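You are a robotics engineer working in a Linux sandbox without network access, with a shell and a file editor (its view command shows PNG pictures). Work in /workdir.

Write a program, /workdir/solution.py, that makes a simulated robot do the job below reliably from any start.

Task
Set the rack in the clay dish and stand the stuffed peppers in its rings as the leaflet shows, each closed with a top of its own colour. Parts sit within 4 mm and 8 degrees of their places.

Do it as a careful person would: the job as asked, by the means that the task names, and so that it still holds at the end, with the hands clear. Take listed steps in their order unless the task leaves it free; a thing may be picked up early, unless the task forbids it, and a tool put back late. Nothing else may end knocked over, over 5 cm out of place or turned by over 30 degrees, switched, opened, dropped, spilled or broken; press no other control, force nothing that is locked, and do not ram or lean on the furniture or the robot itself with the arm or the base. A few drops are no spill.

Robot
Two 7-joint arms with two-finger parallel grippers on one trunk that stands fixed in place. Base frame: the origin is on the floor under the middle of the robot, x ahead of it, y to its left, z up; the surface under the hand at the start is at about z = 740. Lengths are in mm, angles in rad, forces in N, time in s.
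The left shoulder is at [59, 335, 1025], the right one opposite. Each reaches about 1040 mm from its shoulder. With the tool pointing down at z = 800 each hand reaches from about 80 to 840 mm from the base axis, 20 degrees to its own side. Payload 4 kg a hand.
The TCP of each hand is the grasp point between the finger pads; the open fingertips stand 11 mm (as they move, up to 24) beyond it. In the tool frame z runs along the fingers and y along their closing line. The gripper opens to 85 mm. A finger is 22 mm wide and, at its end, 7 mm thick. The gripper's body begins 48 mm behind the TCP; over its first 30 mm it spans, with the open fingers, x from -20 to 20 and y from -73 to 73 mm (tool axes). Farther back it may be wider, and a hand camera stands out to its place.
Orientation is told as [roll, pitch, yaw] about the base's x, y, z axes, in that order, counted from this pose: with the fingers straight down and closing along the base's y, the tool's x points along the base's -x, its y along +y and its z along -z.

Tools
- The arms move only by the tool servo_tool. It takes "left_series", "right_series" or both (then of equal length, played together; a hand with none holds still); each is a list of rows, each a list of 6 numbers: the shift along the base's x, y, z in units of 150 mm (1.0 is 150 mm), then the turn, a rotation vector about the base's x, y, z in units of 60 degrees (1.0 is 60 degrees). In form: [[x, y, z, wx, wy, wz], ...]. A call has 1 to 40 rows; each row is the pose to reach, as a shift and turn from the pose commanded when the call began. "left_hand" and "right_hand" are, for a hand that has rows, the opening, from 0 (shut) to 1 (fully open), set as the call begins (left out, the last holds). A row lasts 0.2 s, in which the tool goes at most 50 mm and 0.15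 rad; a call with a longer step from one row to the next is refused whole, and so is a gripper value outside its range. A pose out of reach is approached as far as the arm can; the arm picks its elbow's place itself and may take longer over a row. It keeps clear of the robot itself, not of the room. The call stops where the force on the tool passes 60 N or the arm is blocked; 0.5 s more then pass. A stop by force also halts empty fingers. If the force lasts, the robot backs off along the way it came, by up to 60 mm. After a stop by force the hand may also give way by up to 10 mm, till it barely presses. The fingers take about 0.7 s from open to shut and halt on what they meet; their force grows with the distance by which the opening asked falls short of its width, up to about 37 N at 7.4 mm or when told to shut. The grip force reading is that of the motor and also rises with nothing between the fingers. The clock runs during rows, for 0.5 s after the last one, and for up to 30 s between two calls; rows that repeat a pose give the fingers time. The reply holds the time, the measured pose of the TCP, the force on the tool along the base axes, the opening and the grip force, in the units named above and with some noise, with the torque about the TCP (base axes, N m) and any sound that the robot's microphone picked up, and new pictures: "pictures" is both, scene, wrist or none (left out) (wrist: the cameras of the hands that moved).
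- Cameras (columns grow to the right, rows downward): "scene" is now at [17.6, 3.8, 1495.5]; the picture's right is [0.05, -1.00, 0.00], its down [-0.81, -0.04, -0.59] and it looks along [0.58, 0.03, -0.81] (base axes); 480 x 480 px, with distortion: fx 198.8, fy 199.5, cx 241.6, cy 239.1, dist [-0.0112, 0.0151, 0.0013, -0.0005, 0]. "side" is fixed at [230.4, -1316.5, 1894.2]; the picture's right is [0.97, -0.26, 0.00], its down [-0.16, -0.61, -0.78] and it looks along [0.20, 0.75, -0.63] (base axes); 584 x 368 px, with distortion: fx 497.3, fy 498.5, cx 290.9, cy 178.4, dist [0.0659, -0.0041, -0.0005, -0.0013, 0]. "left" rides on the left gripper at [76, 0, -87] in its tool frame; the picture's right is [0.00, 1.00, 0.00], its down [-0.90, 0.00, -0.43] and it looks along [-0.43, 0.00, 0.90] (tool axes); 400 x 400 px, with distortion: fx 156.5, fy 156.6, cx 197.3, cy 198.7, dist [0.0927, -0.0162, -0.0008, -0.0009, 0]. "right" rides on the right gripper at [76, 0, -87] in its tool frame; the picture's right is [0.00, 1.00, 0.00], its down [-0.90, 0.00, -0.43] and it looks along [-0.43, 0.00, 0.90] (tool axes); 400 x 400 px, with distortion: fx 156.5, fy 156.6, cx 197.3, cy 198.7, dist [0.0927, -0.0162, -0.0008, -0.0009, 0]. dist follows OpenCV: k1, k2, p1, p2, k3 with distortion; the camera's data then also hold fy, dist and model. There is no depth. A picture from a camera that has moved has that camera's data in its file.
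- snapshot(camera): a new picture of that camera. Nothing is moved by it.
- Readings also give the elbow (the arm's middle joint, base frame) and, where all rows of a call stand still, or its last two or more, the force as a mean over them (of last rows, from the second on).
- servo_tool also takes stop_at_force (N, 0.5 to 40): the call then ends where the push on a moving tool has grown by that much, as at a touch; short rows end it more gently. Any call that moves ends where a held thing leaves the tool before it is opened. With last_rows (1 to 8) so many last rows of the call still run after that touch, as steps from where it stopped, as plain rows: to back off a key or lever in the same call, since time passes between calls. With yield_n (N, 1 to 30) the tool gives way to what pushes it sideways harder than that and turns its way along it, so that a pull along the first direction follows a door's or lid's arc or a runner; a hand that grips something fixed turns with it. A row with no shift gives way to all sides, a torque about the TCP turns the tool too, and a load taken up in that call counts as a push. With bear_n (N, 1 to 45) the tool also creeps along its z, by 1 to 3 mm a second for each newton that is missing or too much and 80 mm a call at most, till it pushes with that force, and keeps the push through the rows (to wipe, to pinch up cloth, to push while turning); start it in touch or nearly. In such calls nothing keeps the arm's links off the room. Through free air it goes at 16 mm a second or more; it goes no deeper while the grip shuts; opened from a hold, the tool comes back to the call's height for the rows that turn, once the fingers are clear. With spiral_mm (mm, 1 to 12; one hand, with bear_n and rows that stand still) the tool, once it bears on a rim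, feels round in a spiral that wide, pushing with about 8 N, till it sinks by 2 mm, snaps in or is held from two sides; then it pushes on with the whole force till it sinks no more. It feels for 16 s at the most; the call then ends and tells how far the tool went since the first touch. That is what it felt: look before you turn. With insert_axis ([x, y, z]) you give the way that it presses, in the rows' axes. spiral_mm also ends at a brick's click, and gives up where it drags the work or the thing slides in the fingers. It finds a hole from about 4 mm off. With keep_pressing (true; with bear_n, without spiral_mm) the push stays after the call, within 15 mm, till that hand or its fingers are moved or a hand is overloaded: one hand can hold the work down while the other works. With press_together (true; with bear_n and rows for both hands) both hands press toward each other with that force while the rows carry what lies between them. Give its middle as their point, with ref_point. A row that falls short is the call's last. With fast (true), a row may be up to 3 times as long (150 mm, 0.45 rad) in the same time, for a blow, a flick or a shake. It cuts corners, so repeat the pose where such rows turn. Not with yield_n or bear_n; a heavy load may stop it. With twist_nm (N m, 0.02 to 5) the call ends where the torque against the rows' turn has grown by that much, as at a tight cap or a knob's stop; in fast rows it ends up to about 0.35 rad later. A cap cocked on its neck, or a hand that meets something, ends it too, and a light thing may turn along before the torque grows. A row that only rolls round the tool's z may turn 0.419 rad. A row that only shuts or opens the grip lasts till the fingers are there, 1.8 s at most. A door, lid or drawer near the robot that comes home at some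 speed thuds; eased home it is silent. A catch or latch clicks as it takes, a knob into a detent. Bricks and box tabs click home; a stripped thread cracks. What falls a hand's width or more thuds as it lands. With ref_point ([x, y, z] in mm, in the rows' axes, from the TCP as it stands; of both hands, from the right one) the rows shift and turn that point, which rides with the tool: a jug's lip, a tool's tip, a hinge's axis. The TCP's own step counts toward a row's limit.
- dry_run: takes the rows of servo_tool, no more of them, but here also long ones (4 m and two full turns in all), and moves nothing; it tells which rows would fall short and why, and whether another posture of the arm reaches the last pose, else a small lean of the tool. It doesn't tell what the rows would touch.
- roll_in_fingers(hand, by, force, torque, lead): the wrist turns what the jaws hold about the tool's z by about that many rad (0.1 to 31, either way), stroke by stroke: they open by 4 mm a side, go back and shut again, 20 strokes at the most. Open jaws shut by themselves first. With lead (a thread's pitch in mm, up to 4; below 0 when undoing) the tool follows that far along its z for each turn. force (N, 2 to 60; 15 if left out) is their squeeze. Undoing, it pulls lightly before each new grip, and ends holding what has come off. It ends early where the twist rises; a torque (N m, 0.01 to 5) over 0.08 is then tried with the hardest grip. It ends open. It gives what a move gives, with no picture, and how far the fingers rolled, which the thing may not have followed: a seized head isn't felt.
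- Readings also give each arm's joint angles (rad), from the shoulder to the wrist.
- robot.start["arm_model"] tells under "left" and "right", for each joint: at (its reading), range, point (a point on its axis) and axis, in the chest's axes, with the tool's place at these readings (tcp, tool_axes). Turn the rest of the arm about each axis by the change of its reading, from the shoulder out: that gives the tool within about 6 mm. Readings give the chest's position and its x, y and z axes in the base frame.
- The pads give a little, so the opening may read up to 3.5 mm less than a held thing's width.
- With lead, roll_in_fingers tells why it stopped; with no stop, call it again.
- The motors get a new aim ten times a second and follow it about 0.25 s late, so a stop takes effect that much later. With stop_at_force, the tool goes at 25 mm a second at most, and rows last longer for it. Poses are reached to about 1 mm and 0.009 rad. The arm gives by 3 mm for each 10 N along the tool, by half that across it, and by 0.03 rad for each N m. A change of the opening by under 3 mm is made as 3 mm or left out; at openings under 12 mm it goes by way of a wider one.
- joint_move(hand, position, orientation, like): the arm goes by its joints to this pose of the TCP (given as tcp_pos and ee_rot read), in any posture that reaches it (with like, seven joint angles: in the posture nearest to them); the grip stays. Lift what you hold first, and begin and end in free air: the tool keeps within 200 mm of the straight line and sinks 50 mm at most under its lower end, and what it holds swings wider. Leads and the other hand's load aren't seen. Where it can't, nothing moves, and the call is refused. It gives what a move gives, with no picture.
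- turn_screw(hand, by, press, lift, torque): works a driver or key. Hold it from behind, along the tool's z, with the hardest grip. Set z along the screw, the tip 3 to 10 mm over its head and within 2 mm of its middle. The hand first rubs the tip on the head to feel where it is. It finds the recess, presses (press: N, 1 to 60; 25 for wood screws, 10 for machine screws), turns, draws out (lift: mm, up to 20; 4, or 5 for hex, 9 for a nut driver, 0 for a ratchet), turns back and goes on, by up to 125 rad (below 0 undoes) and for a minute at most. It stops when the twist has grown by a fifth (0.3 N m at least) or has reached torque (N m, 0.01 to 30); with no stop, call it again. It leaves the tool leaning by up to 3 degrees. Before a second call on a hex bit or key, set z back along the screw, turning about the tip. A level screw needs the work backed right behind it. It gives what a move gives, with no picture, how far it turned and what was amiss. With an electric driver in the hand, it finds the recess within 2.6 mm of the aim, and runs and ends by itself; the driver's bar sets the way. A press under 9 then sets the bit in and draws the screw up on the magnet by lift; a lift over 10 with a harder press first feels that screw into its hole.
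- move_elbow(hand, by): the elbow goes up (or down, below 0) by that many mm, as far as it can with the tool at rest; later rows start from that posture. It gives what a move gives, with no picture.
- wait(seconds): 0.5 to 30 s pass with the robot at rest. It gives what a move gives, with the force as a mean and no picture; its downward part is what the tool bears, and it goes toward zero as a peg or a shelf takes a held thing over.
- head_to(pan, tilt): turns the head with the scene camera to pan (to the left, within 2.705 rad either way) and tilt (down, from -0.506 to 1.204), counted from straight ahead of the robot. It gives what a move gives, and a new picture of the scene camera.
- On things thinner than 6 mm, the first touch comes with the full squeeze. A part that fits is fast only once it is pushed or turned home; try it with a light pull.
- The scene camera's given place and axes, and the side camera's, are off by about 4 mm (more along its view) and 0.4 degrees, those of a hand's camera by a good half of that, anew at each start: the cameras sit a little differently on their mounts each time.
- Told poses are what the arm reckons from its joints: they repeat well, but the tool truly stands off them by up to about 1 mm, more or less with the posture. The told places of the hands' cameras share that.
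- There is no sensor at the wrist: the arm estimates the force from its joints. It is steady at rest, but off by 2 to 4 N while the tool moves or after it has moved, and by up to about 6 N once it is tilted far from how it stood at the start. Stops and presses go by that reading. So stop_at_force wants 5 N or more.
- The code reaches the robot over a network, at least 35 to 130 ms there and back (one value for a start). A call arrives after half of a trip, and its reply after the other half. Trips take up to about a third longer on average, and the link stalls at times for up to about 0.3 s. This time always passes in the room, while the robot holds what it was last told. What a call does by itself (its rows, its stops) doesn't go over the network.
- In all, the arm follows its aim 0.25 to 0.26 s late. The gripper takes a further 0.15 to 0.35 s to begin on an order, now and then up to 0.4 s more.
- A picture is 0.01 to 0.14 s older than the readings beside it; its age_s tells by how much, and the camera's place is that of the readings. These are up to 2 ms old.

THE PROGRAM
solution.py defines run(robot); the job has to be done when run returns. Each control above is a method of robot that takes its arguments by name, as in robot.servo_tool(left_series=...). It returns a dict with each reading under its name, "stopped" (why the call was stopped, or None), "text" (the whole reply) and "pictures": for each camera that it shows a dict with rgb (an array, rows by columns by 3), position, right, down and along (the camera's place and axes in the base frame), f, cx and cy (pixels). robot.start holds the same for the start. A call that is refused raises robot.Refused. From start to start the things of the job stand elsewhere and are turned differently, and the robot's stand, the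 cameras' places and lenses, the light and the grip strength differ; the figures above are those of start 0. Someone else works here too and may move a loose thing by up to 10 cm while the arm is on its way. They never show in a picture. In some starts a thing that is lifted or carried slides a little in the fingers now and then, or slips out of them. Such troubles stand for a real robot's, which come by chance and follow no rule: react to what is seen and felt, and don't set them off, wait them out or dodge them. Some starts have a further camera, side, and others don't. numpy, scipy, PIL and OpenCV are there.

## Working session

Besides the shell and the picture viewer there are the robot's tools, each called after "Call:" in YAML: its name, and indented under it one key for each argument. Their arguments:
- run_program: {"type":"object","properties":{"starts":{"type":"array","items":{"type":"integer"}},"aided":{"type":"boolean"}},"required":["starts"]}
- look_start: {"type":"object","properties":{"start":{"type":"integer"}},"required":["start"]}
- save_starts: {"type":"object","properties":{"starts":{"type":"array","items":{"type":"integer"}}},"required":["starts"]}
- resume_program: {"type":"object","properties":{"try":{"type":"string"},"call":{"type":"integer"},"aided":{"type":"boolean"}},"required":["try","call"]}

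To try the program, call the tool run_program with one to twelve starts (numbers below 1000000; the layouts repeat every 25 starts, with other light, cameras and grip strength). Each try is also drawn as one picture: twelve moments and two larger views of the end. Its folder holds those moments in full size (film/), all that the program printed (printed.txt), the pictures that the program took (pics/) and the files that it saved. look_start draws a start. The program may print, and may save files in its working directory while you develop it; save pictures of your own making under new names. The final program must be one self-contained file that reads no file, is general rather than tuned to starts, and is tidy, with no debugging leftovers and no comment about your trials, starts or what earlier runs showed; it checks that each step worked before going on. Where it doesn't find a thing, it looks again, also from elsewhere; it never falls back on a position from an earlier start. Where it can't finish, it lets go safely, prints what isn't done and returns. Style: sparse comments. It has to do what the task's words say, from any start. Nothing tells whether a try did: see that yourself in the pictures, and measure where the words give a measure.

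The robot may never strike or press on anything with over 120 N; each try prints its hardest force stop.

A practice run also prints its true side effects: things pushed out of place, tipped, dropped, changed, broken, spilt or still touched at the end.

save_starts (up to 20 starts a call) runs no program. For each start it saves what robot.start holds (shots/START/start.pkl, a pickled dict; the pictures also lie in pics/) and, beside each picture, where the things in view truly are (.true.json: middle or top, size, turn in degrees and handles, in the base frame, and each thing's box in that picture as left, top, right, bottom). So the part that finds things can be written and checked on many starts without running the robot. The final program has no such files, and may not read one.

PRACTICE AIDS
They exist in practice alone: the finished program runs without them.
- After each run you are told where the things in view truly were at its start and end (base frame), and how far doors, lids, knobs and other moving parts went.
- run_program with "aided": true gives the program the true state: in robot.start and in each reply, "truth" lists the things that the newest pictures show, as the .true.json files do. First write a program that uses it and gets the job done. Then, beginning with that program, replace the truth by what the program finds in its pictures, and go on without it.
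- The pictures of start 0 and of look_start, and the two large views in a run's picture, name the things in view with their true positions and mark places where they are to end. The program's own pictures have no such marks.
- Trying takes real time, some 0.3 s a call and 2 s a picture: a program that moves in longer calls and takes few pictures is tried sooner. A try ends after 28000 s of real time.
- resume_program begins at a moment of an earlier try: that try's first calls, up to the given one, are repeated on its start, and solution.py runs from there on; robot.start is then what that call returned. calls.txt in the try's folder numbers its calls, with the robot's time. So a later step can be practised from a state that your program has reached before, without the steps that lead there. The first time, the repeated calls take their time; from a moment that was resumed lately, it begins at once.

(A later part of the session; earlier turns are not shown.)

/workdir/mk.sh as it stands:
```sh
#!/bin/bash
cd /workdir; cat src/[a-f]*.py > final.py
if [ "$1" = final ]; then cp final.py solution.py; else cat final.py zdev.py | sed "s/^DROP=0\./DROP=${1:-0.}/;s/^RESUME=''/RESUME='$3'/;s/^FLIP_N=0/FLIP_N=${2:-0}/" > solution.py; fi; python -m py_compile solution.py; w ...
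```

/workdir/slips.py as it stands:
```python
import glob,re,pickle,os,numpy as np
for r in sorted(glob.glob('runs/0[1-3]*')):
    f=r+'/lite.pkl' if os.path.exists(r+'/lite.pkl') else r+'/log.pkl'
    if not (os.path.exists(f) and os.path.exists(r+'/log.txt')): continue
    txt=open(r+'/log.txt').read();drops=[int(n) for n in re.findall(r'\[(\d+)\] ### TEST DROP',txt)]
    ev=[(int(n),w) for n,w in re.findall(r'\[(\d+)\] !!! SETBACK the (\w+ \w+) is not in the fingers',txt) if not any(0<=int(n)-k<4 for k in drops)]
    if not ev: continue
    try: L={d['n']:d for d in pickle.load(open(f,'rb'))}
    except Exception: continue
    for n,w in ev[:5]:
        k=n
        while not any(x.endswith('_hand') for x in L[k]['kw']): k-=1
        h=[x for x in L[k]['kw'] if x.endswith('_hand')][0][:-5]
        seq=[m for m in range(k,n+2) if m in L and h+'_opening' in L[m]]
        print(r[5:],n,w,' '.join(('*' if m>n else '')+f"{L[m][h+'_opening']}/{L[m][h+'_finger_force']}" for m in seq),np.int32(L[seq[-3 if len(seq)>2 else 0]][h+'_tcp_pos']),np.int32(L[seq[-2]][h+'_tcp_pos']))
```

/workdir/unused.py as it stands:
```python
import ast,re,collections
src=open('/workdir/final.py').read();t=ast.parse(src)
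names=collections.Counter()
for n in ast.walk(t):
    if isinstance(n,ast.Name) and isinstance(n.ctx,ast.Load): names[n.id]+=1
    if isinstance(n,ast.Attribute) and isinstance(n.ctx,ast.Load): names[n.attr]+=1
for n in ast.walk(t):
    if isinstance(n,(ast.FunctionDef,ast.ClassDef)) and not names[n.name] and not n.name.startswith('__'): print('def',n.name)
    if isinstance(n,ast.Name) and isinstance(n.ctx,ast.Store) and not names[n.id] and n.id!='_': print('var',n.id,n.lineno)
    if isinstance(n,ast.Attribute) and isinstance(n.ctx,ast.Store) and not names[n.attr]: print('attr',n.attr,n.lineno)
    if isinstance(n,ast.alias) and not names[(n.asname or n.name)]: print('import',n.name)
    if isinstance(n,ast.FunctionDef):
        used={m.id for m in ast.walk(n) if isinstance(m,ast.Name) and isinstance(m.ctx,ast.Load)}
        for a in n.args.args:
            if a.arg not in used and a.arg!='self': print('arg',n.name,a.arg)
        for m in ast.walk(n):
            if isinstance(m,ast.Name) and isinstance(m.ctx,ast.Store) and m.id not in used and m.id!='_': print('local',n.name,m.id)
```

Call:
run_program:
  starts: [275,276,277,278,279,280,281,282,283,284,285,286]
  aided: true

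```text
start 275: the program ran to its end; ended at 790 s after 523 calls; force stops 0; side effects: none; picture: runs/038_start275/film.png
truly, at the start (base frame, mm): clay dish middle [650.0, 75.0, 772.0], turned -90.0 degrees; pepper rack middle [733.0, 363.0, 790.0], turned -90.0 degrees; stuffed yellow pepper middle [643.0, -210.0, 782.0], turned -90.0 degrees; yellow pepper top middle [487.0, 380.0, 757.0], turned 39.0 degrees; stuffed red pepper middle [643.0, -125.0, 782.0], turned -53.0 degrees; red pepper top middle [556.0, -391.0, 757.0], turned -173.0 degrees; stuffed red pepper middle [809.0, -326.0, 782.0], turned -112.0 degrees; red pepper top middle [475.0, 190.0, 757.0], turned 27.0 degrees; stuffed green pepper middle [725.0, -125.0, 782.0], turned 21.0 degrees; green pepper top middle [486.0, 106.0, 757.0], turned 126.0 degrees; stuffed green pepper middle [643.0, -295.0, 782.0], turned 58.0 degrees; green pepper top middle [521.0, -223.0, 769.0], turned -163.0 degrees; stuffed green pepper middle [725.0, -210.0, 782.0], turned 95.0 degrees; green pepper top middle [571.0, 284.0, 769.0], turned -55.0 degrees; stuffed green pepper middle [727.0, -315.0, 782.0], turned -114.0 degrees; green pepper top middle [805.0, -101.0, 769.0], turned 118.0 degrees
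truly, at the end (base frame, mm): clay dish middle [650.0, 75.0, 772.0], turned -90.0 degrees; pepper rack middle [650.0, 76.0, 797.0], turned -90.0 degrees; stuffed yellow pepper middle [649.0, 76.0, 789.0], turned -113.0 degrees; yellow pepper top middle [648.0, 76.0, 830.0], turned 77.0 degrees; stuffed red pepper middle [650.0, 144.0, 789.0], turned -92.0 degrees; red pepper top middle [650.0, 6.0, 830.0], turned -58.0 degrees; stuffed red pepper middle [651.0, 7.0, 789.0], turned -17.0 degrees; red pepper top middle [649.0, 144.0, 830.0], turned 27.0 degrees; stuffed green pepper middle [590.0, 109.0, 789.0], turned 102.0 degrees; green pepper top middle [590.0, 110.0, 830.0], turned 175.0 degrees; stuffed green pepper middle [709.0, 41.0, 789.0], turned 114.0 degrees; green pepper top middle [710.0, 109.0, 830.0], turned -68.0 degrees; stuffed green pepper middle [591.0, 41.0, 789.0], turned 118.0 degrees; green pepper top middle [590.0, 42.0, 830.0], turned -31.0 degrees; stuffed green pepper middle [709.0, 110.0, 789.0], turned -110.0 degrees; green pepper top middle [708.0, 41.0, 830.0], turned 87.0 degrees
Looking again: the green pepper is not where it was.

start 276: the program ran to its end; ended at 812 s after 517 calls; force stops 0; side effects: none; picture: runs/038_start276/film.png
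truly, at the start (base frame, mm): clay dish middle [650.0, 125.0, 772.0], turned -90.0 degrees; pepper rack middle [733.0, 413.0, 790.0], turned -90.0 degrees; stuffed yellow pepper middle [643.0, -160.0, 782.0], turned -90.0 degrees; yellow pepper top middle [497.0, 425.0, 757.0], turned -2.0 degrees; stuffed red pepper middle [643.0, -75.0, 782.0], turned -53.0 degrees; red pepper top middle [479.0, -216.0, 757.0], turned 120.0 degrees; stuffed red pepper middle [743.0, -242.0, 782.0], turned -117.0 degrees; red pepper top middle [577.0, 371.0, 769.0], turned 153.0 degrees; stuffed green pepper middle [725.0, -75.0, 782.0], turned 21.0 degrees; green pepper top middle [468.0, -132.0, 757.0], turned 59.0 degrees; stuffed green pepper middle [643.0, -245.0, 782.0], turned 58.0 degrees; green pepper top middle [537.0, -141.0, 769.0], turned -105.0 degrees; stuffed green pepper middle [746.0, -155.0, 782.0], turned -122.0 degrees; green pepper top middle [505.0, 513.0, 763.0], turned -26.0 degrees; stuffed green pepper middle [835.0, -191.0, 782.0], turned 124.0 degrees; green pepper top middle [807.0, -75.0, 769.0], turned -132.0 degrees
truly, at the end (base frame, mm): clay dish middle [650.0, 125.0, 772.0], turned -90.0 degrees; pepper rack middle [651.0, 125.0, 797.0], turned -90.0 degrees; stuffed yellow pepper middle [651.0, 123.0, 789.0], turned -114.0 degrees; yellow pepper top middle [650.0, 122.0, 830.0], turned -33.0 degrees; stuffed red pepper middle [651.0, 192.0, 789.0], turned -97.0 degrees; red pepper top middle [652.0, 55.0, 830.0], turned -137.0 degrees; stuffed red pepper middle [652.0, 56.0, 789.0], turned -35.0 degrees; red pepper top middle [651.0, 193.0, 830.0], turned -179.0 degrees; stuffed green pepper middle [592.0, 159.0, 789.0], turned 83.0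 degrees; green pepper top middle [590.0, 90.0, 830.0], turned -5.0 degrees; stuffed green pepper middle [710.0, 159.0, 789.0], turned 15.0 degrees; green pepper top middle [591.0, 159.0, 830.0], turned -153.0 degrees; stuffed green pepper middle [592.0, 91.0, 789.0], turned -52.0 degrees; green pepper top middle [709.0, 159.0, 830.0], turned -147.0 degrees; stuffed green pepper middle [710.0, 92.0, 789.0], turned 126.0 degrees; green pepper top middle [711.0, 91.0, 830.0], turned -106.0 degrees
Looking again: the green pepper is not where it was.

start 277: the program ran to its end; ended at 960 s after 640 calls; force stops 0; side effects: none; picture: runs/038_start277/film.png
truly, at the start (base frame, mm): clay dish middle [650.0, 75.0, 772.0], turned -90.0 degrees; pepper rack middle [733.0, 363.0, 790.0], turned -90.0 degrees; stuffed yellow pepper middle [643.0, -210.0, 782.0], turned -90.0 degrees; yellow pepper top middle [557.0, 266.0, 769.0], turned 81.0 degrees; stuffed red pepper middle [654.0, -96.0, 782.0], turned -94.0 degrees; red pepper top middle [597.0, -380.0, 757.0], turned 96.0 degrees; stuffed red pepper middle [769.0, -332.0, 782.0], turned -1.0 degrees; red pepper top middle [502.0, 348.0, 762.0], turned 68.0 degrees; stuffed green pepper middle [725.0, -125.0, 782.0], turned 21.0 degrees; green pepper top middle [502.0, -278.0, 760.0], turned -46.0 degrees; stuffed green pepper middle [685.0, -329.0, 782.0], turned -170.0 degrees; green pepper top middle [475.0, -188.0, 757.0], turned -21.0 degrees; stuffed green pepper middle [705.0, -239.0, 782.0], turned 1.0 degrees; green pepper top middle [505.0, 471.0, 763.0], turned 87.0 degrees; stuffed green pepper middle [831.0, -217.0, 782.0], turned -16.0 degrees; green pepper top middle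 [792.0, -80.0, 769.0], turned -7.0 degrees
truly, at the end (base frame, mm): clay dish middle [650.0, 75.0, 772.0], turned -90.0 degrees; pepper rack middle [651.0, 75.0, 797.0], turned -90.0 degrees; stuffed yellow pepper middle [652.0, 74.0, 789.0], turned -109.0 degrees; yellow pepper top middle [652.0, 74.0, 830.0], turned 128.0 degrees; stuffed red pepper middle [651.0, 142.0, 789.0], turned -120.0 degrees; red pepper top middle [651.0, 6.0, 830.0], turned 90.0 degrees; stuffed red pepper middle [651.0, 8.0, 789.0], turned 74.0 degrees; red pepper top middle [651.0, 142.0, 830.0], turned -35.0 degrees; stuffed green pepper middle [591.0, 109.0, 789.0], turned 15.0 degrees; green pepper top middle [710.0, 38.0, 830.0], turned -116.0 degrees; stuffed green pepper middle [710.0, 110.0, 789.0], turned 32.0 degrees; green pepper top middle [591.0, 39.0, 830.0], turned -93.0 degrees; stuffed green pepper middle [593.0, 40.0, 789.0], turned -32.0 degrees; green pepper top middle [710.0, 109.0, 830.0], turned 164.0 degrees; stuffed green pepper middle [711.0, 40.0, 789.0], turned -8.0 degrees; green pepper top middle [592.0, 108.0, 830.0], turned 3.0 degrees

start 278: the program ran to its end; ended at 920 s after 572 calls; force stops 0; side effects: none; picture: runs/038_start278/film.png
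truly, at the start (base frame, mm): clay dish middle [650.0, 75.0, 772.0], turned -90.0 degrees; pepper rack middle [733.0, 363.0, 790.0], turned -90.0 degrees; stuffed yellow pepper middle [645.0, -109.0, 782.0], turned 75.0 degrees; yellow pepper top middle [506.0, 452.0, 763.0], turned -26.0 degrees; stuffed red pepper middle [838.0, -305.0, 782.0], turned -97.0 degrees; red pepper top middle [539.0, -311.0, 769.0], turned 169.0 degrees; stuffed red pepper middle [725.0, -295.0, 782.0], turned -16.0 degrees; red pepper top middle [487.0, 257.0, 757.0], turned -33.0 degrees; stuffed green pepper middle [725.0, -125.0, 782.0], turned 21.0 degrees; green pepper top middle [630.0, -390.0, 757.0], turned 12.0 degrees; stuffed green pepper middle [643.0, -295.0, 782.0], turned 58.0 degrees; green pepper top middle [475.0, 56.0, 757.0], turned 90.0 degrees; stuffed green pepper middle [725.0, -210.0, 782.0], turned 95.0 degrees; green pepper top middle [535.0, 356.0, 769.0], turned 142.0 degrees; stuffed green pepper middle [809.0, -168.0, 782.0], turned -144.0 degrees; green pepper top middle [816.0, -93.0, 769.0], turned 107.0 degrees
truly, at the end (base frame, mm): clay dish middle [650.0, 75.0, 772.0], turned -90.0 degrees; pepper rack middle [651.0, 75.0, 797.0], turned -90.0 degrees; stuffed yellow pepper middle [650.0, 75.0, 789.0], turned 98.0 degrees; yellow pepper top middle [649.0, 74.0, 830.0], turned -161.0 degrees; stuffed red pepper middle [651.0, 8.0, 789.0], turned -6.0 degrees; red pepper top middle [652.0, 6.0, 830.0], turned 114.0 degrees; stuffed red pepper middle [650.0, 144.0, 789.0], turned 100.0 degrees; red pepper top middle [649.0, 145.0, 830.0], turned -45.0 degrees; stuffed green pepper middle [593.0, 109.0, 789.0], turned 15.0 degrees; green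 pepper top middle [711.0, 107.0, 830.0], turned -18.0 degrees; stuffed green pepper middle [710.0, 108.0, 789.0], turned 18.0 degrees; green pepper top middle [590.0, 110.0, 830.0], turned 152.0 degrees; stuffed green pepper middle [593.0, 40.0, 789.0], turned 56.0 degrees; green pepper top middle [709.0, 41.0, 830.0], turned -172.0 degrees; stuffed green pepper middle [711.0, 41.0, 789.0], turned -133.0 degrees; green pepper top middle [592.0, 41.0, 830.0], turned 56.0 degrees
Looking again: the green pepper has moved.
Looking again: the red top is not in the fingers.

start 279: the program ran to its end; ended at 773 s after 499 calls; force stops 0; side effects: none; picture: runs/038_start279/film.png
truly, at the start (base frame, mm): clay dish middle [651.0, 60.0, 772.0], turned -174.0 degrees; pepper rack middle [733.0, 313.0, 790.0], turned -90.0 degrees; stuffed yellow pepper middle [643.0, -260.0, 782.0], turned -90.0 degrees; yellow pepper top middle [471.0, 164.0, 757.0], turned 2.0 degrees; stuffed red pepper middle [643.0, -175.0, 782.0], turned -53.0 degrees; red pepper top middle [498.0, -392.0, 760.0], turned 69.0 degrees; stuffed red pepper middle [685.0, -358.0, 782.0], turned -143.0 degrees; red pepper top middle [553.0, 366.0, 769.0], turned -27.0 degrees; stuffed green pepper middle [725.0, -175.0, 782.0], turned 21.0 degrees; green pepper top middle [531.0, -182.0, 769.0], turned 96.0 degrees; stuffed green pepper middle [807.0, -381.0, 782.0], turned -126.0 degrees; green pepper top middle [468.0, -311.0, 757.0], turned -147.0 degrees; stuffed green pepper middle [725.0, -260.0, 782.0], turned 95.0 degrees; green pepper top middle [475.0, 261.0, 757.0], turned -51.0 degrees; stuffed green pepper middle [827.0, -291.0, 782.0], turned 168.0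 degrees; green pepper top middle [807.0, -175.0, 769.0], turned -132.0 degrees
truly, at the end (base frame, mm): clay dish middle [651.0, 60.0, 772.0], turned -174.0 degrees; pepper rack middle [651.0, 60.0, 797.0], turned -174.0 degrees; stuffed yellow pepper middle [650.0, 60.0, 789.0], turned -9.0 degrees; yellow pepper top middle [650.0, 59.0, 830.0], turned 97.0 degrees; stuffed red pepper middle [719.0, 67.0, 789.0], turned 2.0 degrees; red pepper top middle [584.0, 52.0, 830.0], turned -120.0 degrees; stuffed red pepper middle [584.0, 52.0, 789.0], turned -138.0 degrees; red pepper top middle [719.0, 67.0, 830.0], turned -124.0 degrees; stuffed green pepper middle [678.0, 123.0, 789.0], turned 84.0 degrees; green pepper top middle [611.0, 116.0, 830.0], turned 93.0 degrees; stuffed green pepper middle [691.0, 4.0, 789.0], turned -56.0 degrees; green pepper top middle [691.0, 4.0, 830.0], turned -39.0 degrees; stuffed green pepper middle [611.0, 115.0, 789.0], turned 155.0 degrees; green pepper top middle [678.0, 122.0, 830.0], turned 43.0 degrees; stuffed green pepper middle [623.0, -3.0, 789.0], turned -87.0 degrees; green pepper top middle [623.0, -4.0, 830.0], turned -125.0 degrees

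start 280: the program ran to its end; ended at 980 s after 629 calls; force stops 0; side effects: none; picture: runs/038_start280/film.png
truly, at the start (base frame, mm): clay dish middle [705.0, 60.0, 772.0], turned -177.0 degrees; pepper rack middle [783.0, 313.0, 790.0], turned -90.0 degrees; stuffed yellow pepper middle [693.0, -260.0, 782.0], turned -90.0 degrees; yellow pepper top middle [611.0, 401.0, 769.0], turned 111.0 degrees; stuffed red pepper middle [691.0, -157.0, 782.0], turned 36.0 degrees; red pepper top middle [537.0, -195.0, 757.0], turned -135.0 degrees; stuffed red pepper middle [775.0, -345.0, 782.0], turned -16.0 degrees; red pepper top middle [539.0, 408.0, 757.0], turned -23.0 degrees; stuffed green pepper middle [775.0, -259.0, 782.0], turned 125.0 degrees; green pepper top middle [573.0, -299.0, 769.0], turned -80.0 degrees; stuffed green pepper middle [855.0, -373.0, 782.0], turned -12.0 degrees; green pepper top middle [552.0, -401.0, 757.0], turned 8.0 degrees; stuffed green pepper middle [699.0, -431.0, 762.0], turned -166.0 degrees; green pepper top middle [551.0, 268.0, 762.0], turned 7.0 degrees; stuffed green pepper middle [857.0, -260.0, 782.0], turned 132.0 degrees; green pepper top middle [849.0, -189.0, 769.0], turned -3.0 degrees
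truly, at the end (base frame, mm): clay dish middle [705.0, 60.0, 772.0], turned -177.0 degrees; pepper rack middle [706.0, 61.0, 797.0], turned -177.0 degrees; stuffed yellow pepper middle [706.0, 61.0, 789.0], turned -100.0 degrees; yellow pepper top middle [705.0, 61.0, 830.0], turned 139.0 degrees; stuffed red pepper middle [773.0, 65.0, 789.0], turned -12.0 degrees; red pepper top middle [773.0, 63.0, 830.0], turned -50.0 degrees; stuffed red pepper middle [637.0, 57.0, 789.0], turned -9.0 degrees; red pepper top middle [637.0, 56.0, 830.0], turned -141.0 degrees; stuffed green pepper middle [737.0, 122.0, 789.0], turned -135.0 degrees; green pepper top middle [674.0, 0.0, 830.0], turned 22.0 degrees; stuffed green pepper middle [674.0, 0.0, 789.0], turned 71.0 degrees; green pepper top middle [741.0, 4.0, 830.0], turned 116.0 degrees; stuffed green pepper middle [742.0, 4.0, 789.0], turned -59.0 degrees; green pepper top middle [735.0, 120.0, 830.0], turned 115.0 degrees; stuffed green pepper middle [671.0, 119.0, 789.0], turned 121.0 degrees; green pepper top middle [669.0, 118.0, 830.0], turned 22.0 degrees
Looking again: the green pepper has moved.

start 281: the program ran to its end; ended at 728 s after 490 calls; force stops 0; side effects: none; picture: runs/038_start281/film.png
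truly, at the start (base frame, mm): clay dish middle [650.0, 175.0, 772.0], turned -90.0 degrees; pepper rack middle [733.0, 463.0, 790.0], turned -90.0 degrees; stuffed yellow pepper middle [643.0, -110.0, 782.0], turned -90.0 degrees; yellow pepper top middle [489.0, 259.0, 757.0], turned 78.0 degrees; stuffed red pepper middle [643.0, -25.0, 782.0], turned -53.0 degrees; red pepper top middle [611.0, -269.0, 757.0], turned 166.0 degrees; stuffed red pepper middle [767.0, -219.0, 782.0], turned -98.0 degrees; red pepper top middle [526.0, 545.0, 769.0], turned 80.0 degrees; stuffed green pepper middle [725.0, -25.0, 782.0], turned 21.0 degrees; green pepper top middle [502.0, -144.0, 760.0], turned -55.0 degrees; stuffed green pepper middle [685.0, -202.0, 782.0], turned 100.0 degrees; green pepper top middle [525.0, -230.0, 769.0], turned 93.0 degrees; stuffed green pepper middle [725.0, -110.0, 782.0], turned 95.0 degrees; green pepper top middle [483.0, 397.0, 757.0], turned 169.0 degrees; stuffed green pepper middle [832.0, -129.0, 782.0], turned 142.0 degrees; green pepper top middle [807.0, -25.0, 769.0], turned -132.0 degrees
truly, at the end (base frame, mm): clay dish middle [650.0, 175.0, 772.0], turned -90.0 degrees; pepper rack middle [650.0, 175.0, 797.0], turned -90.0 degrees; stuffed yellow pepper middle [650.0, 174.0, 789.0], turned -111.0 degrees; yellow pepper top middle [649.0, 174.0, 830.0], turned 80.0 degrees; stuffed red pepper middle [650.0, 244.0, 789.0], turned 83.0 degrees; red pepper top middle [650.0, 106.0, 830.0], turned -109.0 degrees; stuffed red pepper middle [651.0, 107.0, 789.0], turned -19.0 degrees; red pepper top middle [650.0, 243.0, 830.0], turned 99.0 degrees; stuffed green pepper middle [591.0, 210.0, 789.0], turned 44.0 degrees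; green pepper top middle [709.0, 143.0, 830.0], turned -87.0 degrees; stuffed green pepper middle [709.0, 209.0, 789.0], turned 53.0 degrees; green pepper top middle [708.0, 209.0, 830.0], turned 132.0 degrees; stuffed green pepper middle [592.0, 141.0, 789.0], turned 102.0 degrees; green pepper top middle [592.0, 209.0, 830.0], turned 146.0 degrees; stuffed green pepper middle [710.0, 142.0, 789.0], turned 132.0 degrees; green pepper top middle [592.0, 142.0, 830.0], turned 180.0 degrees

start 282: the program ran to its end; ended at 754 s after 481 calls; force stops 0; side effects: none; picture: runs/038_start282/film.png
truly, at the start (base frame, mm): clay dish middle [650.0, 75.0, 772.0], turned -90.0 degrees; pepper rack middle [782.0, 409.0, 784.0], turned -179.0 degrees; stuffed yellow pepper middle [643.0, -210.0, 782.0], turned -90.0 degrees; yellow pepper top middle [535.0, 333.0, 769.0], turned -54.0 degrees; stuffed red pepper middle [643.0, -125.0, 782.0], turned -53.0 degrees; red pepper top middle [532.0, -353.0, 763.0], turned 168.0 degrees; stuffed red pepper middle [719.0, -326.0, 782.0], turned -89.0 degrees; red pepper top middle [469.0, 245.0, 757.0], turned 15.0 degrees; stuffed green pepper middle [821.0, -326.0, 782.0], turned 5.0 degrees; green pepper top middle [481.0, -60.0, 757.0], turned -63.0 degrees; stuffed green pepper middle [643.0, -295.0, 782.0], turned 58.0 degrees; green pepper top middle [488.0, -249.0, 757.0], turned 37.0 degrees; stuffed green pepper middle [725.0, -210.0, 782.0], turned 95.0 degrees; green pepper top middle [491.0, 447.0, 757.0], turned -161.0 degrees; stuffed green pepper middle [839.0, -253.0, 782.0], turned -123.0 degrees; green pepper top middle [813.0, -153.0, 769.0], turned -31.0 degrees
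truly, at the end (base frame, mm): clay dish middle [650.0, 75.0, 772.0], turned -90.0 degrees; pepper rack middle [650.0, 76.0, 797.0], turned 90.0 degrees; stuffed yellow pepper middle [649.0, 76.0, 789.0], turned -4.0 degrees; yellow pepper top middle [649.0, 78.0, 830.0], turned -23.0 degrees; stuffed red pepper middle [650.0, 6.0, 789.0], turned -84.0 degrees; red pepper top middle [651.0, 145.0, 830.0], turned -44.0 degrees; stuffed red pepper middle [650.0, 144.0, 789.0], turned 43.0 degrees; red pepper top middle [648.0, 7.0, 830.0], turned 93.0 degrees; stuffed green pepper middle [592.0, 41.0, 789.0], turned 30.0 degrees; green pepper top middle [708.0, 110.0, 830.0], turned 12.0 degrees; stuffed green pepper middle [592.0, 110.0, 789.0], turned 76.0 degrees; green pepper top middle [592.0, 42.0, 830.0], turned 140.0 degrees; stuffed green pepper middle [710.0, 41.0, 789.0], turned 77.0 degrees; green pepper top middle [592.0, 110.0, 830.0], turned 150.0 degrees; stuffed green pepper middle [709.0, 111.0, 789.0], turned -111.0 degrees; green pepper top middle [709.0, 42.0, 830.0], turned -54.0 degrees

start 283: the program ran to its end; ended at 799 s after 516 calls; force stops 0; side effects: none; picture: runs/038_start283/film.png
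truly, at the start (base frame, mm): clay dish middle [653.0, 139.0, 772.0], turned 1.0 degrees; pepper rack middle [733.0, 463.0, 790.0], turned -90.0 degrees; stuffed yellow pepper middle [643.0, -110.0, 782.0], turned -90.0 degrees; yellow pepper top middle [577.0, 337.0, 769.0], turned 69.0 degrees; stuffed red pepper middle [643.0, -25.0, 782.0], turned -53.0 degrees; red pepper top middle [501.0, -198.0, 760.0], turned 148.0 degrees; stuffed red pepper middle [715.0, -237.0, 782.0], turned 89.0 degrees; red pepper top middle [498.0, 382.0, 757.0], turned -97.0 degrees; stuffed green pepper middle [832.0, -129.0, 782.0], turned 162.0 degrees; green pepper top middle [465.0, 110.0, 757.0], turned 78.0 degrees; stuffed green pepper middle [643.0, -195.0, 782.0], turned 58.0 degrees; green pepper top middle [501.0, -76.0, 762.0], turned 118.0 degrees; stuffed green pepper middle [731.0, -146.0, 782.0], turned -80.0 degrees; green pepper top middle [507.0, 520.0, 763.0], turned 5.0 degrees; stuffed green pepper middle [809.0, -19.0, 782.0], turned -3.0 degrees; green pepper top middle [816.0, -238.0, 769.0], turned 67.0 degrees
truly, at the end (base frame, mm): clay dish middle [653.0, 139.0, 772.0], turned 1.0 degrees; pepper rack middle [652.0, 139.0, 797.0], turned -179.0 degrees; stuffed yellow pepper middle [652.0, 139.0, 789.0], turned -119.0 degrees; yellow pepper top middle [652.0, 140.0, 830.0], turned 104.0 degrees; stuffed red pepper middle [720.0, 140.0, 789.0], turned -27.0 degrees; red pepper top middle [585.0, 139.0, 830.0], turned 163.0 degrees; stuffed red pepper middle [584.0, 139.0, 789.0], turned 105.0 degrees; red pepper top middle [721.0, 141.0, 830.0], turned 154.0 degrees; stuffed green pepper middle [687.0, 80.0, 789.0], turned 146.0 degrees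; green pepper top middle [685.0, 200.0, 830.0], turned 99.0 degrees; stuffed green pepper middle [621.0, 80.0, 789.0], turned 153.0 degrees; green pepper top middle [617.0, 199.0, 830.0], turned -122.0 degrees; stuffed green pepper middle [617.0, 198.0, 789.0], turned -39.0 degrees; green pepper top middle [688.0, 79.0, 830.0], turned -149.0 degrees; stuffed green pepper middle [683.0, 198.0, 789.0], turned -57.0 degrees; green pepper top middle [619.0, 79.0, 830.0], turned 95.0 degrees
Looking again: the green pepper is not where it was.

start 284: the program ran to its end; ended at 935 s after 617 calls; force stops 0; side effects: none; picture: runs/038_start284/film.png
truly, at the start (base frame, mm): clay dish middle [650.0, 175.0, 772.0], turned -90.0 degrees; pepper rack middle [733.0, 463.0, 790.0], turned -90.0 degrees; stuffed yellow pepper middle [817.0, -208.0, 782.0], turned -69.0 degrees; yellow pepper top middle [491.0, 327.0, 757.0], turned 71.0 degrees; stuffed red pepper middle [648.0, -98.0, 782.0], turned 174.0 degrees; red pepper top middle [499.0, -194.0, 760.0], turned -152.0 degrees; stuffed red pepper middle [734.0, -211.0, 782.0], turned -147.0 degrees; red pepper top middle [598.0, 448.0, 769.0], turned -13.0 degrees; stuffed green pepper middle [716.0, -42.0, 782.0], turned -94.0 degrees; green pepper top middle [477.0, 47.0, 757.0], turned 126.0 degrees; stuffed green pepper middle [643.0, -195.0, 782.0], turned 58.0 degrees; green pepper top middle [476.0, -83.0, 757.0], turned 121.0 degrees; stuffed green pepper middle [725.0, -110.0, 782.0], turned 95.0 degrees; green pepper top middle [525.0, 550.0, 769.0], turned 146.0 degrees; stuffed green pepper middle [807.0, -110.0, 782.0], turned 132.0 degrees; green pepper top middle [807.0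, -25.0, 769.0], turned -132.0 degrees
truly, at the end (base frame, mm): clay dish middle [650.0, 175.0, 772.0], turned -90.0 degrees; pepper rack middle [649.0, 175.0, 797.0], turned -90.0 degrees; stuffed yellow pepper middle [650.0, 177.0, 789.0], turned 10.0 degrees; yellow pepper top middle [649.0, 176.0, 830.0], turned 58.0 degrees; stuffed red pepper middle [649.0, 244.0, 789.0], turned -68.0 degrees; red pepper top middle [649.0, 107.0, 830.0], turned -127.0 degrees; stuffed red pepper middle [649.0, 108.0, 789.0], turned 175.0 degrees; red pepper top middle [649.0, 244.0, 830.0], turned -14.0 degrees; stuffed green pepper middle [591.0, 210.0, 789.0], turned -134.0 degrees; green pepper top middle [591.0, 211.0, 830.0], turned -151.0 degrees; stuffed green pepper middle [708.0, 142.0, 789.0], turned 120.0 degrees; green pepper top middle [591.0, 141.0, 830.0], turned 150.0 degrees; stuffed green pepper middle [708.0, 210.0, 789.0], turned 97.0 degrees; green pepper top middle [707.0, 210.0, 830.0], turned 37.0 degrees; stuffed green pepper middle [591.0, 142.0, 789.0], turned 147.0 degrees; green pepper top middle [708.0, 142.0, 830.0], turned -166.0 degrees
Looking again: the green pepper is not where it was.
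Looking again: the green pepper is not in the fingers.

start 285: the program ran to its end; ended at 750 s after 493 calls; force stops 0; side effects: none; picture: runs/038_start285/film.png
truly, at the start (base frame, mm): clay dish middle [673.0, -32.0, 772.0], turned -8.0 degrees; pepper rack middle [747.0, 284.0, 790.0], turned 89.0 degrees; stuffed yellow pepper middle [643.0, -310.0, 782.0], turned -90.0 degrees; yellow pepper top middle [558.0, 266.0, 769.0], turned 37.0 degrees; stuffed red pepper middle [643.0, -225.0, 782.0], turned -53.0 degrees; red pepper top middle [500.0, -420.0, 760.0], turned 15.0 degrees; stuffed red pepper middle [771.0, -401.0, 782.0], turned 44.0 degrees; red pepper top middle [496.0, 189.0, 757.0], turned 63.0 degrees; stuffed green pepper middle [725.0, -225.0, 782.0], turned 21.0 degrees; green pepper top middle [483.0, -196.0, 757.0], turned -104.0 degrees; stuffed green pepper middle [643.0, -395.0, 782.0], turned 58.0 degrees; green pepper top middle [612.0, -478.0, 757.0], turned -152.0 degrees; stuffed green pepper middle [725.0, -310.0, 782.0], turned 95.0 degrees; green pepper top middle [503.0, 349.0, 762.0], turned -115.0 degrees; stuffed green pepper middle [807.0, -310.0, 782.0], turned 132.0 degrees; green pepper top middle [801.0, -195.0, 769.0], turned -180.0 degrees
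truly, at the end (base frame, mm): clay dish middle [673.0, -32.0, 772.0], turned -8.0 degrees; pepper rack middle [673.0, -33.0, 797.0], turned -8.0 degrees; stuffed yellow pepper middle [674.0, -33.0, 789.0], turned -62.0 degrees; yellow pepper top middle [672.0, -33.0, 830.0], turned -63.0 degrees; stuffed red pepper middle [741.0, -42.0, 789.0], turned -102.0 degrees; red pepper top middle [606.0, -24.0, 830.0], turned -161.0 degrees; stuffed red pepper middle [605.0, -24.0, 789.0], turned 49.0 degrees; red pepper top middle [741.0, -43.0, 830.0], turned -19.0 degrees; stuffed green pepper middle [715.0, 21.0, 789.0], turned 98.0 degrees; green pepper top middle [648.0, 31.0, 830.0], turned -170.0 degrees; stuffed green pepper middle [700.0, -96.0, 789.0], turned 55.0 degrees; green pepper top middle [632.0, -87.0, 830.0], turned -144.0 degrees; stuffed green pepper middle [647.0, 30.0, 789.0], turned 143.0 degrees; green pepper top middle [700.0, -94.0, 830.0], turned -14.0 degrees; stuffed green pepper middle [631.0, -88.0, 789.0], turned -164.0 degrees; green pepper top middle [715.0, 21.0, 830.0], turned -172.0 degrees

start 286: the program ran to its end; ended at 985 s after 660 calls; force stops 0; side effects: none; picture: runs/038_start286/film.png
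truly, at the start (base frame, mm): clay dish middle [650.0, 175.0, 772.0], turned -90.0 degrees; pepper rack middle [733.0, 463.0, 790.0], turned -90.0 degrees; stuffed yellow pepper middle [643.0, -110.0, 782.0], turned -90.0 degrees; yellow pepper top middle [526.0, 351.0, 769.0], turned -96.0 degrees; stuffed red pepper middle [649.0, 1.0, 782.0], turned 172.0 degrees; red pepper top middle [502.0, -182.0, 760.0], turned -23.0 degrees; stuffed red pepper middle [725.0, -195.0, 782.0], turned -16.0 degrees; red pepper top middle [502.0, 505.0, 762.0], turned -114.0 degrees; stuffed green pepper middle [725.0, -25.0, 782.0], turned 21.0 degrees; green pepper top middle [475.0, 183.0, 757.0], turned 157.0 degrees; stuffed green pepper middle [638.0, -218.0, 782.0], turned -113.0 degrees; green pepper top middle [482.0, -6.0, 757.0], turned -168.0 degrees; stuffed green pepper middle [725.0, -110.0, 782.0], turned 95.0 degrees; green pepper top middle [585.0, 577.0, 769.0], turned 161.0 degrees; stuffed green pepper middle [844.0, -206.0, 782.0], turned -102.0 degrees; green pepper top middle [816.0, -44.0, 769.0], turned -54.0 degrees
truly, at the end (base frame, mm): clay dish middle [650.0, 175.0, 772.0], turned -90.0 degrees; pepper rack middle [650.0, 175.0, 797.0], turned -90.0 degrees; stuffed yellow pepper middle [650.0, 175.0, 789.0], turned -116.0 degrees; yellow pepper top middle [650.0, 176.0, 830.0], turned -112.0 degrees; stuffed red pepper middle [649.0, 244.0, 789.0], turned 132.0 degrees; red pepper top middle [651.0, 108.0, 830.0], turned -10.0 degrees; stuffed red pepper middle [650.0, 108.0, 789.0], turned -38.0 degrees; red pepper top middle [650.0, 243.0, 830.0], turned 142.0 degrees; stuffed green pepper middle [590.0, 209.0, 789.0], turned 76.0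 degrees; green pepper top middle [591.0, 210.0, 830.0], turned 165.0 degrees; stuffed green pepper middle [709.0, 142.0, 789.0], turned -44.0 degrees; green pepper top middle [592.0, 142.0, 830.0], turned -96.0 degrees; stuffed green pepper middle [591.0, 141.0, 789.0], turned 100.0 degrees; green pepper top middle [709.0, 211.0, 830.0], turned 121.0 degrees; stuffed green pepper middle [710.0, 209.0, 789.0], turned -91.0 degrees; green pepper top middle [709.0, 143.0, 830.0], turned -53.0 degrees
Looking again: the red pepper is not where it was.
Looking again: the green pepper is not in the fingers.
```

```bash
cd /workdir; python ev.py 038; timeout 400 python slips.py | cut -c1-220
```

```text
038_start285 rack [ 0.  -1.   6.5] max p-dish 2.1 p-rack 1.4 t-p 2.0 t-dish 2.0 tilt 0.0 z 830.0-830.0 end real 762.36 []
038_start281 rack [0.  0.  6.5] max p-dish 1.4 p-rack 1.4 t-p 1.4 t-dish 2.2 tilt 0.0 z 830.0-830.0 end real 743.58 []
038_start282 rack [0.  1.  6.5] max p-dish 1.8 p-rack 1.6 t-p 2.2 t-dish 3.2 tilt 0.0 z 830.0-830.0 end real 784.27 []
038_start283 rack [-1.   0.   6.5] max p-dish 3.3 p-rack 2.3 t-p 2.8 t-dish 1.7 tilt 0.0 z 830.0-830.0 end real 807.50 ['105']
038_start279 rack [0.  0.  6.5] max p-dish 1.3 p-rack 1.3 t-p 1.0 t-dish 1.5 tilt 0.0 z 830.0-830.0 end real 778.75 []
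038_start275 rack [0.  1.  6.5] max p-dish 1.4 p-rack 1.4 t-p 1.4 t-dish 2.2 tilt 0.0 z 830.0-830.0 end real 807.06 ['137']
038_start276 rack [1.  0.  6.5] max p-dish 2.2 p-rack 2.0 t-p 2.2 t-dish 3.0 tilt 0.0 z 830.0-830.0 end real 835.48 ['131']
038_start278 rack [1.  0.  6.5] max p-dish 2.4 p-rack 1.5 t-p 3.2 t-dish 2.8 tilt 0.0 z 830.0-830.0 end real 873.15 ['218', '360']
038_start284 rack [-1.   0.   6.5] max p-dish 2.0 p-rack 2.2 t-p 1.4 t-dish 2.4 tilt 0.0 z 830.0-830.0 end real 921.96 ['127', '190']
038_start277 rack [1.  0.  6.5] max p-dish 2.4 p-rack 1.5 t-p 2.2 t-dish 2.9 tilt 0.0 z 830.0-830.0 end real 910.72 []
038_start286 rack [0.  0.  6.5] max p-dish 1.4 p-rack 1.4 t-p 2.2 t-dish 2.2 tilt 0.0 z 830.0-830.0 end real 968.85 ['80', '246']
038_start280 rack [1.  1.  6.5] max p-dish 3.6 p-rack 2.3 t-p 2.8 t-dish 1.9 tilt 0.0 z 830.0-830.0 end real 947.69 ['254']
mean [ 0.27  0.17  0.11  0.   -0.27 -0.07 -0.    0.1 ] sd [1.02 0.91 0.79 0.8  0.97 1.01 0.99 1.16]
016_start2 457 green top 9.4/9.7 9.4/9.7 2.7/0.0 *7.0/0.0 [498 470 853] [498 471 913]
028_start150 166 green pepper 46.5/11.1 46.5/10.4 46.5/10.6 42.8/0.0 *42.8/0.0 [ 724 -209  907] [ 638 -116  908]
028_start150 204 green pepper 46.5/11.7 46.5/11.9 43.7/0.0 *43.7/0.0 [ 690 -171  904] [ 644 -123  907]
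028_start157 272 yellow top 9.8/6.9 5.9/0.1 *5.9/0.0 [533 326 797] [533 326 886]
028_start160 114 red pepper 46.8/11.8 42.8/0.0 *42.8/0.0 [ 769 -399  808] [ 769 -399  882]
028_start160 201 green pepper 46.8/12.7 42.8/0.2 *42.8/0.1 [ 722 -308  808] [ 723 -308  882]
031_start201 359 green top 9.7/11.5 9.2/10.9 9.2/11.3 9.2/10.5 6.0/0.1 *6.0/0.1 [532 101 912] [583 154 906]
031_start202 56 wire rack 26.4/33.3 17.6/0.0 *18.0/0.2 [703 347 788] [703 347 842]
031_start202 444 green top 9.2/19.0 9.2/19.4 9.2/18.3 7.2/0.1 *7.2/0.1 [ 473 -184  911] [ 488 -126  910]
031_start203 202 green pepper 46.1/10.3 43.2/0.1 *43.2/0.1 [ 806 -166  808] [ 806 -167  862]
031_start204 401 green top 9.7/5.9 9.7/5.6 9.7/5.9 6.4/0.1 *6.4/0.0 [474 255 912] [582 171 913]
031_start206 64 yellow pepper 46.4/9.8 46.4/11.0 46.4/10.2 43.3/0.0 *43.3/0.0 [ 641 -107  906] [622 113 906]
031_start206 194 red pepper 46.4/10.9 46.4/10.0 46.4/10.2 42.9/0.1 *42.9/0.0 [ 765 -217  908] [ 733 -148  908]
032_start226 322 green pepper 46.0/15.8 46.0/15.4 46.0/15.8 43.6/0.1 *43.6/0.0 [ 640 -249  906] [ 640 -143  906]
032_start226 678 green top 9.2/26.0 9.6/0.5 *9.2/10.2 [700  87 857] [699  87 909]
032_start226 5064 green pepper 46.0/13.8 46.0/13.6 43.6/0.1 *43.6/0.0 [ 743 -243  862] [ 743 -244  921]
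032_start226 5986 green pepper 46.0/16.8 46.0/16.8 43.6/0.2 *43.2/0.0 [ 743 -245  863] [ 743 -246  920]
033_start229 224 green pepper 46.7/8.2 46.7/8.2 46.7/8.1 43.2/0.1 *43.2/0.1 [ 824 -291  907] [ 760 -226  907]
034_start226 403 green top 9.2/22.1 7.2/0.0 *7.2/0.0 [ 638 -155  796] [ 638 -154  872]
034_start226 552 green top 9.2/13.0 9.2/12.5 9.2/12.4 6.4/0.0 *6.4/0.1 [498 515 913] [606 382 913]
036_start236 337 green pepper 46.1/12.9 46.1/13.0 46.1/13.2 43.5/0.2 *43.5/0.1 [ 722 -112  905] [599  20 908]
036_start253 460 green top 9.6/12.1 9.6/12.8 9.6/12.4 6.4/0.1 *6.4/0.2 [532 359 909] [584 222 910]
037_start250 167 green pepper 47.5/16.4 46.4/12.2 45.2/1.4 41.9/0.0 *41.9/0.0 [ 724 -315  918] [ 724 -317  912]
037_start250 497 green pepper 46.8/11.0 47.2/0.0 43.2/0.0 *43.6/0.8 [675 360 862] [674 360 866]
038_start278 360 red top 9.5/6.4 9.5/6.4 7.6/0.0 *7.6/0.2 [ 537 -315  850] [ 536 -315  909]
038_start284 190 green pepper 46.8/10.9 46.4/11.2 46.4/11.2 42.8/0.0 *42.8/0.1 [ 721 -111  905] [606  12 907]
038_start286 246 green pepper 47.2/7.4 46.8/7.1 46.8/7.3 43.2/0.0 *43.2/0.1 [ 840 -203  905] [750 -31 907]
```

```bash
cd /workdir; ./mk.sh final; python unused.py; grep -n "truth\|open(\|pickle\|import \|print(" solution.py; awk 'length>120' solution.py | wc -l; cat src/c1_view.py; md5sum solution.py; cp solution.py final_v1.py
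```

```text
1593 solution.py
5:import itertools
6:from collections import Counter, namedtuple
7:from contextlib import suppress
8:from functools import partial
10:import cv2
11:import numpy as np
12:from scipy.ndimage import map_coordinates
13:from scipy.optimize import least_squares
14:from scipy.spatial.transform import Rotation
1577:                print(f'Looking again: {setback}.')
1589:            print(f'Not done: {name}.')
0

# ---------------------------------------------------------------- cameras

# A hand camera's nominal pose in the tool frame; its columns are the picture's right, down and along.
MOUNT = pose((75.8, 0, -87)) @ pitched(np.radians(-25.5)) @ yawed(np.pi / 2)

# Edges of the fully open gripper against the background, in the tool frame; the background is on their right.
OUTLINE = np.array([
    [8.85, 47.99, 10.95, 8.85, 42.34, 10.95], [7.96, 42.62, 10.95, -4.95, 42.58, 10.96],
    [-10.37, 42.62, 9.48, -10.38, 42.58, -23.47], [7.84, 55.59, -21.05, 7.84, 55.42, .81],
    [13.27, 47.03, -28.55, 13.27, 33.83, -43.46], [10.43, 14.09, -48.31, 10.42, 7.82, -48.33],
    [10.43, 6.3, -48.75, 10.43, .33, -50.31], [8.37, 19.54, -51.31, 8.37, 16.76, -49.98],
    [8.62, 24.05, -56., 8.62, 22.68, -54.24], [7.68, 66.53, -33.4, 7.68, 60.77, -31.23],
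    [10.43, 16.42, -52.47, 10.43, 15.16, -49.9]]).reshape(-1, 2, 3)


def project(lens, T, points):
    """Pixels of the points in a camera at pose T; those out of its sight land far outside the picture."""
    local = (np.asarray(points, float) - T[:3, 3]) @ T[:3, :3]
    depth = np.maximum(local[..., 2], 1.)
    x, y = local[..., 0] / depth, local[..., 1] / depth
    k1, k2, p1, p2, k3 = lens.get('dist', np.zeros(5))
    r = np.minimum(x * x + y * y, 3.5)
    gain = 1 + r * (k1 + r * (k2 + r * k3))
    u = x * gain + 2 * p1 * np.clip(x * y, -2, 2) + p2 * (r + 2 * np.minimum(x * x, r))
    v = y * gain + 2 * p2 * np.clip(x * y, -2, 2) + p1 * (r + 2 * np.minimum(y * y, r))
    return np.stack([u * lens['f'] + lens['cx'], v * lens.get('fy', lens['f']) + lens['cy']], -1).clip(-5e3, 5e3)


def sample(image, pixels):
    flat = np.asarray(pixels, np.float32).reshape(-1, pixels.shape[-2], 2)
    values = cv2.remap(image, flat, None, cv2.INTER_LINEAR, borderMode=cv2.BORDER_CONSTANT)
    return values.reshape(pixels.shape[:-1] + image.shape[2:])


def right_of(tangent):
    return unit(np.stack([-tangent[..., 1], tangent[..., 0]], -1))


def peak(response, steps):
    """Place and height of each row's peak."""
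    best = response.argmax(1).clip(3, len(steps) - 4)
    near = response[np.arange(len(best))[:, None], best[:, None] + np.arange(-3, 4)]
    weight = (near - .7 * near[:, 3:4]).clip(0) + 1e-9
    return steps[best] + (steps[1] - steps[0]) * (weight @ np.arange(-3, 4)) / weight.sum(1), near[:, 3]


def calibrate(pictures):
    """How a hand camera truly sits relative to its told pose, from the outline of the open fingers."""
    edges = np.vstack([OUTLINE, OUTLINE[:, ::-1] * (1, -1, 1)])
    points = np.linspace(edges[:, 0], edges[:, 1], 6, axis=1).reshape(-1, 3)
    ahead = points + .01 * np.repeat(edges[:, 1] - edges[:, 0], 6, 0)
    greys = [cv2.GaussianBlur(p['rgb'].mean(2).astype(np.float32), (0, 0), .7) for p in pictures]

    def mount(x):
        return pose(MOUNT[:3, 3] + x[:3], x[3:6] / 1000) @ pose(-MOUNT[:3, 3]) @ MOUNT

    x = np.zeros(7)
    for window in (12, 6, 3, 3):
        pixels = project(pictures[0], mount(x), points)
        normals = right_of(project(pictures[0], mount(x), ahead) - pixels)
        steps = np.arange(-window, window + .01, .25)
        rays = pixels[:, None] + steps[:, None] * normals[:, None]
        found = []
        for grey in greys:
            dark = sample(grey, rays - 2.5 * normals[:, None]) < 2 * np.median(grey[-40:-10, 180:220]) + 25
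            rise = sample(grey, rays + .5 * normals[:, None]) - sample(grey, rays - .5 * normals[:, None])
            found.append(peak(rise * dark, steps))
        shift, strength = np.stack(found, 1)

        def misfit(x):
            off = ((project(pictures[0], mount(x), points) - pixels) * normals).sum(1) + x[6] - shift
            return np.r_[off[strength > 12] * 10 / window, x / (5, 5, 5, 8, 8, 8, 1)]

        x = least_squares(misfit, x, loss='cauchy').x
    return inv(MOUNT) @ mount(x)


COLOURS = ('red', 'green', 'yellow')


def ramp(value, low, high):
    return np.clip((value - low) / (high - low), 0, 1)


def colour_maps(rgb):
    """How surely each pixel shows a colour in any shade, and each of COLOURS as vividly as a pepper does."""
    r, g, b = np.moveaxis(rgb + 3, -1, 0)
    red = ramp((g + 1.5 * abs(g - b)) / r, .7, .52)
    green = ramp(g / r, .98, 1.1) * ramp(b / g, .85, .72) * ramp(g, 18, 30)
    yellow = ramp((g - b) / r, .33, .46) * ramp(g / r - .25 * ramp(r, 200, 245), .92, .8) * ramp(r, 40, 70)
    olive = ramp(g / r, .82, 1.) * ramp(b / g, .85, .7) * ramp(r, 230, 190)
    stalk = ramp(b / g, .36, .46) * ramp(b / g, .8, .66) * ramp(g / r, .92, 1.04)
    sunlit = ramp(r, 238, 250) * ramp(g, 225, 245) * ramp((g - b) / r, .02, .4)
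    hue = (g - b) / np.maximum(r - b, 1)
    clay = ramp(hue, .39, .32) * ramp(hue, .08, .15) * ramp(b / r, .85, .72)
    flesh = ramp(hue, .58, .7) * ramp(b / g, .88, .82) * ramp(b / g, .45, .55) * ramp(g / r, 1.08, 1.02)
    vivid = [red * ramp(b / r, .56, .42), green * ramp(b / g, .6, .47), yellow * ramp(hue, .48, .55)]
    yellow = np.maximum(yellow, sunlit)
    maps = dict(red=red, green=green, yellow=yellow, olive=olive, stalk=stalk, flesh=flesh, clay=clay)
    return maps, np.stack(vivid, -1)


def paint(canvas, pixels, value, corner=0):
    hull = cv2.convexHull(np.float32(pixels)) - corner
    cv2.fillConvexPoly(canvas, np.round(hull * 8).astype(np.int32), value, shift=3)


class View:
    """A hand camera's picture, without the pixels that the hand hides."""

    def __init__(self, picture, correction, opening):
        self.lens = picture
        self.T = np.eye(4)
        self.T[:3] = np.array([picture[key] for key in ('right', 'down', 'along', 'position')]).T
        self.T = self.T @ correction
        self.eye = self.T[:3, 3]
        self.rgb = cv2.GaussianBlur(picture['rgb'].astype(np.float32), (0, 0), .6)
        self.maps, self.vivid = colour_maps(self.rgb)
        self.steel = (self.rgb[..., 2] + 4) / (self.rgb[..., 0] + 8)
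        self.glare = self.rgb[..., :2].min(2) > 235
        self.clear = np.pad(np.ones(np.subtract(self.rgb.shape[:2], 4), np.float32), 2)
        for box, mirror in itertools.product(hand_boxes(opening + 1)[:5], (1, -1)):
            corners = np.array(list(itertools.product(*box))) * (1.1, mirror, 1)
            paint(self.clear, project(picture, MOUNT @ correction, corners), 0)

    def project(self, points):
        return project(self.lens, self.T, points)

    def pixel_size(self, point):
        return max((point - self.eye) @ self.T[:3, 2], 30) / self.lens['f']

    def shows(self, thing):
        """The part of the thing that lies in the picture and clear of the hand."""
        return sample(self.clear, self.project(thing.hull[::5])).mean()

822338512c74243e2e80cb76d119441c  solution.py
```

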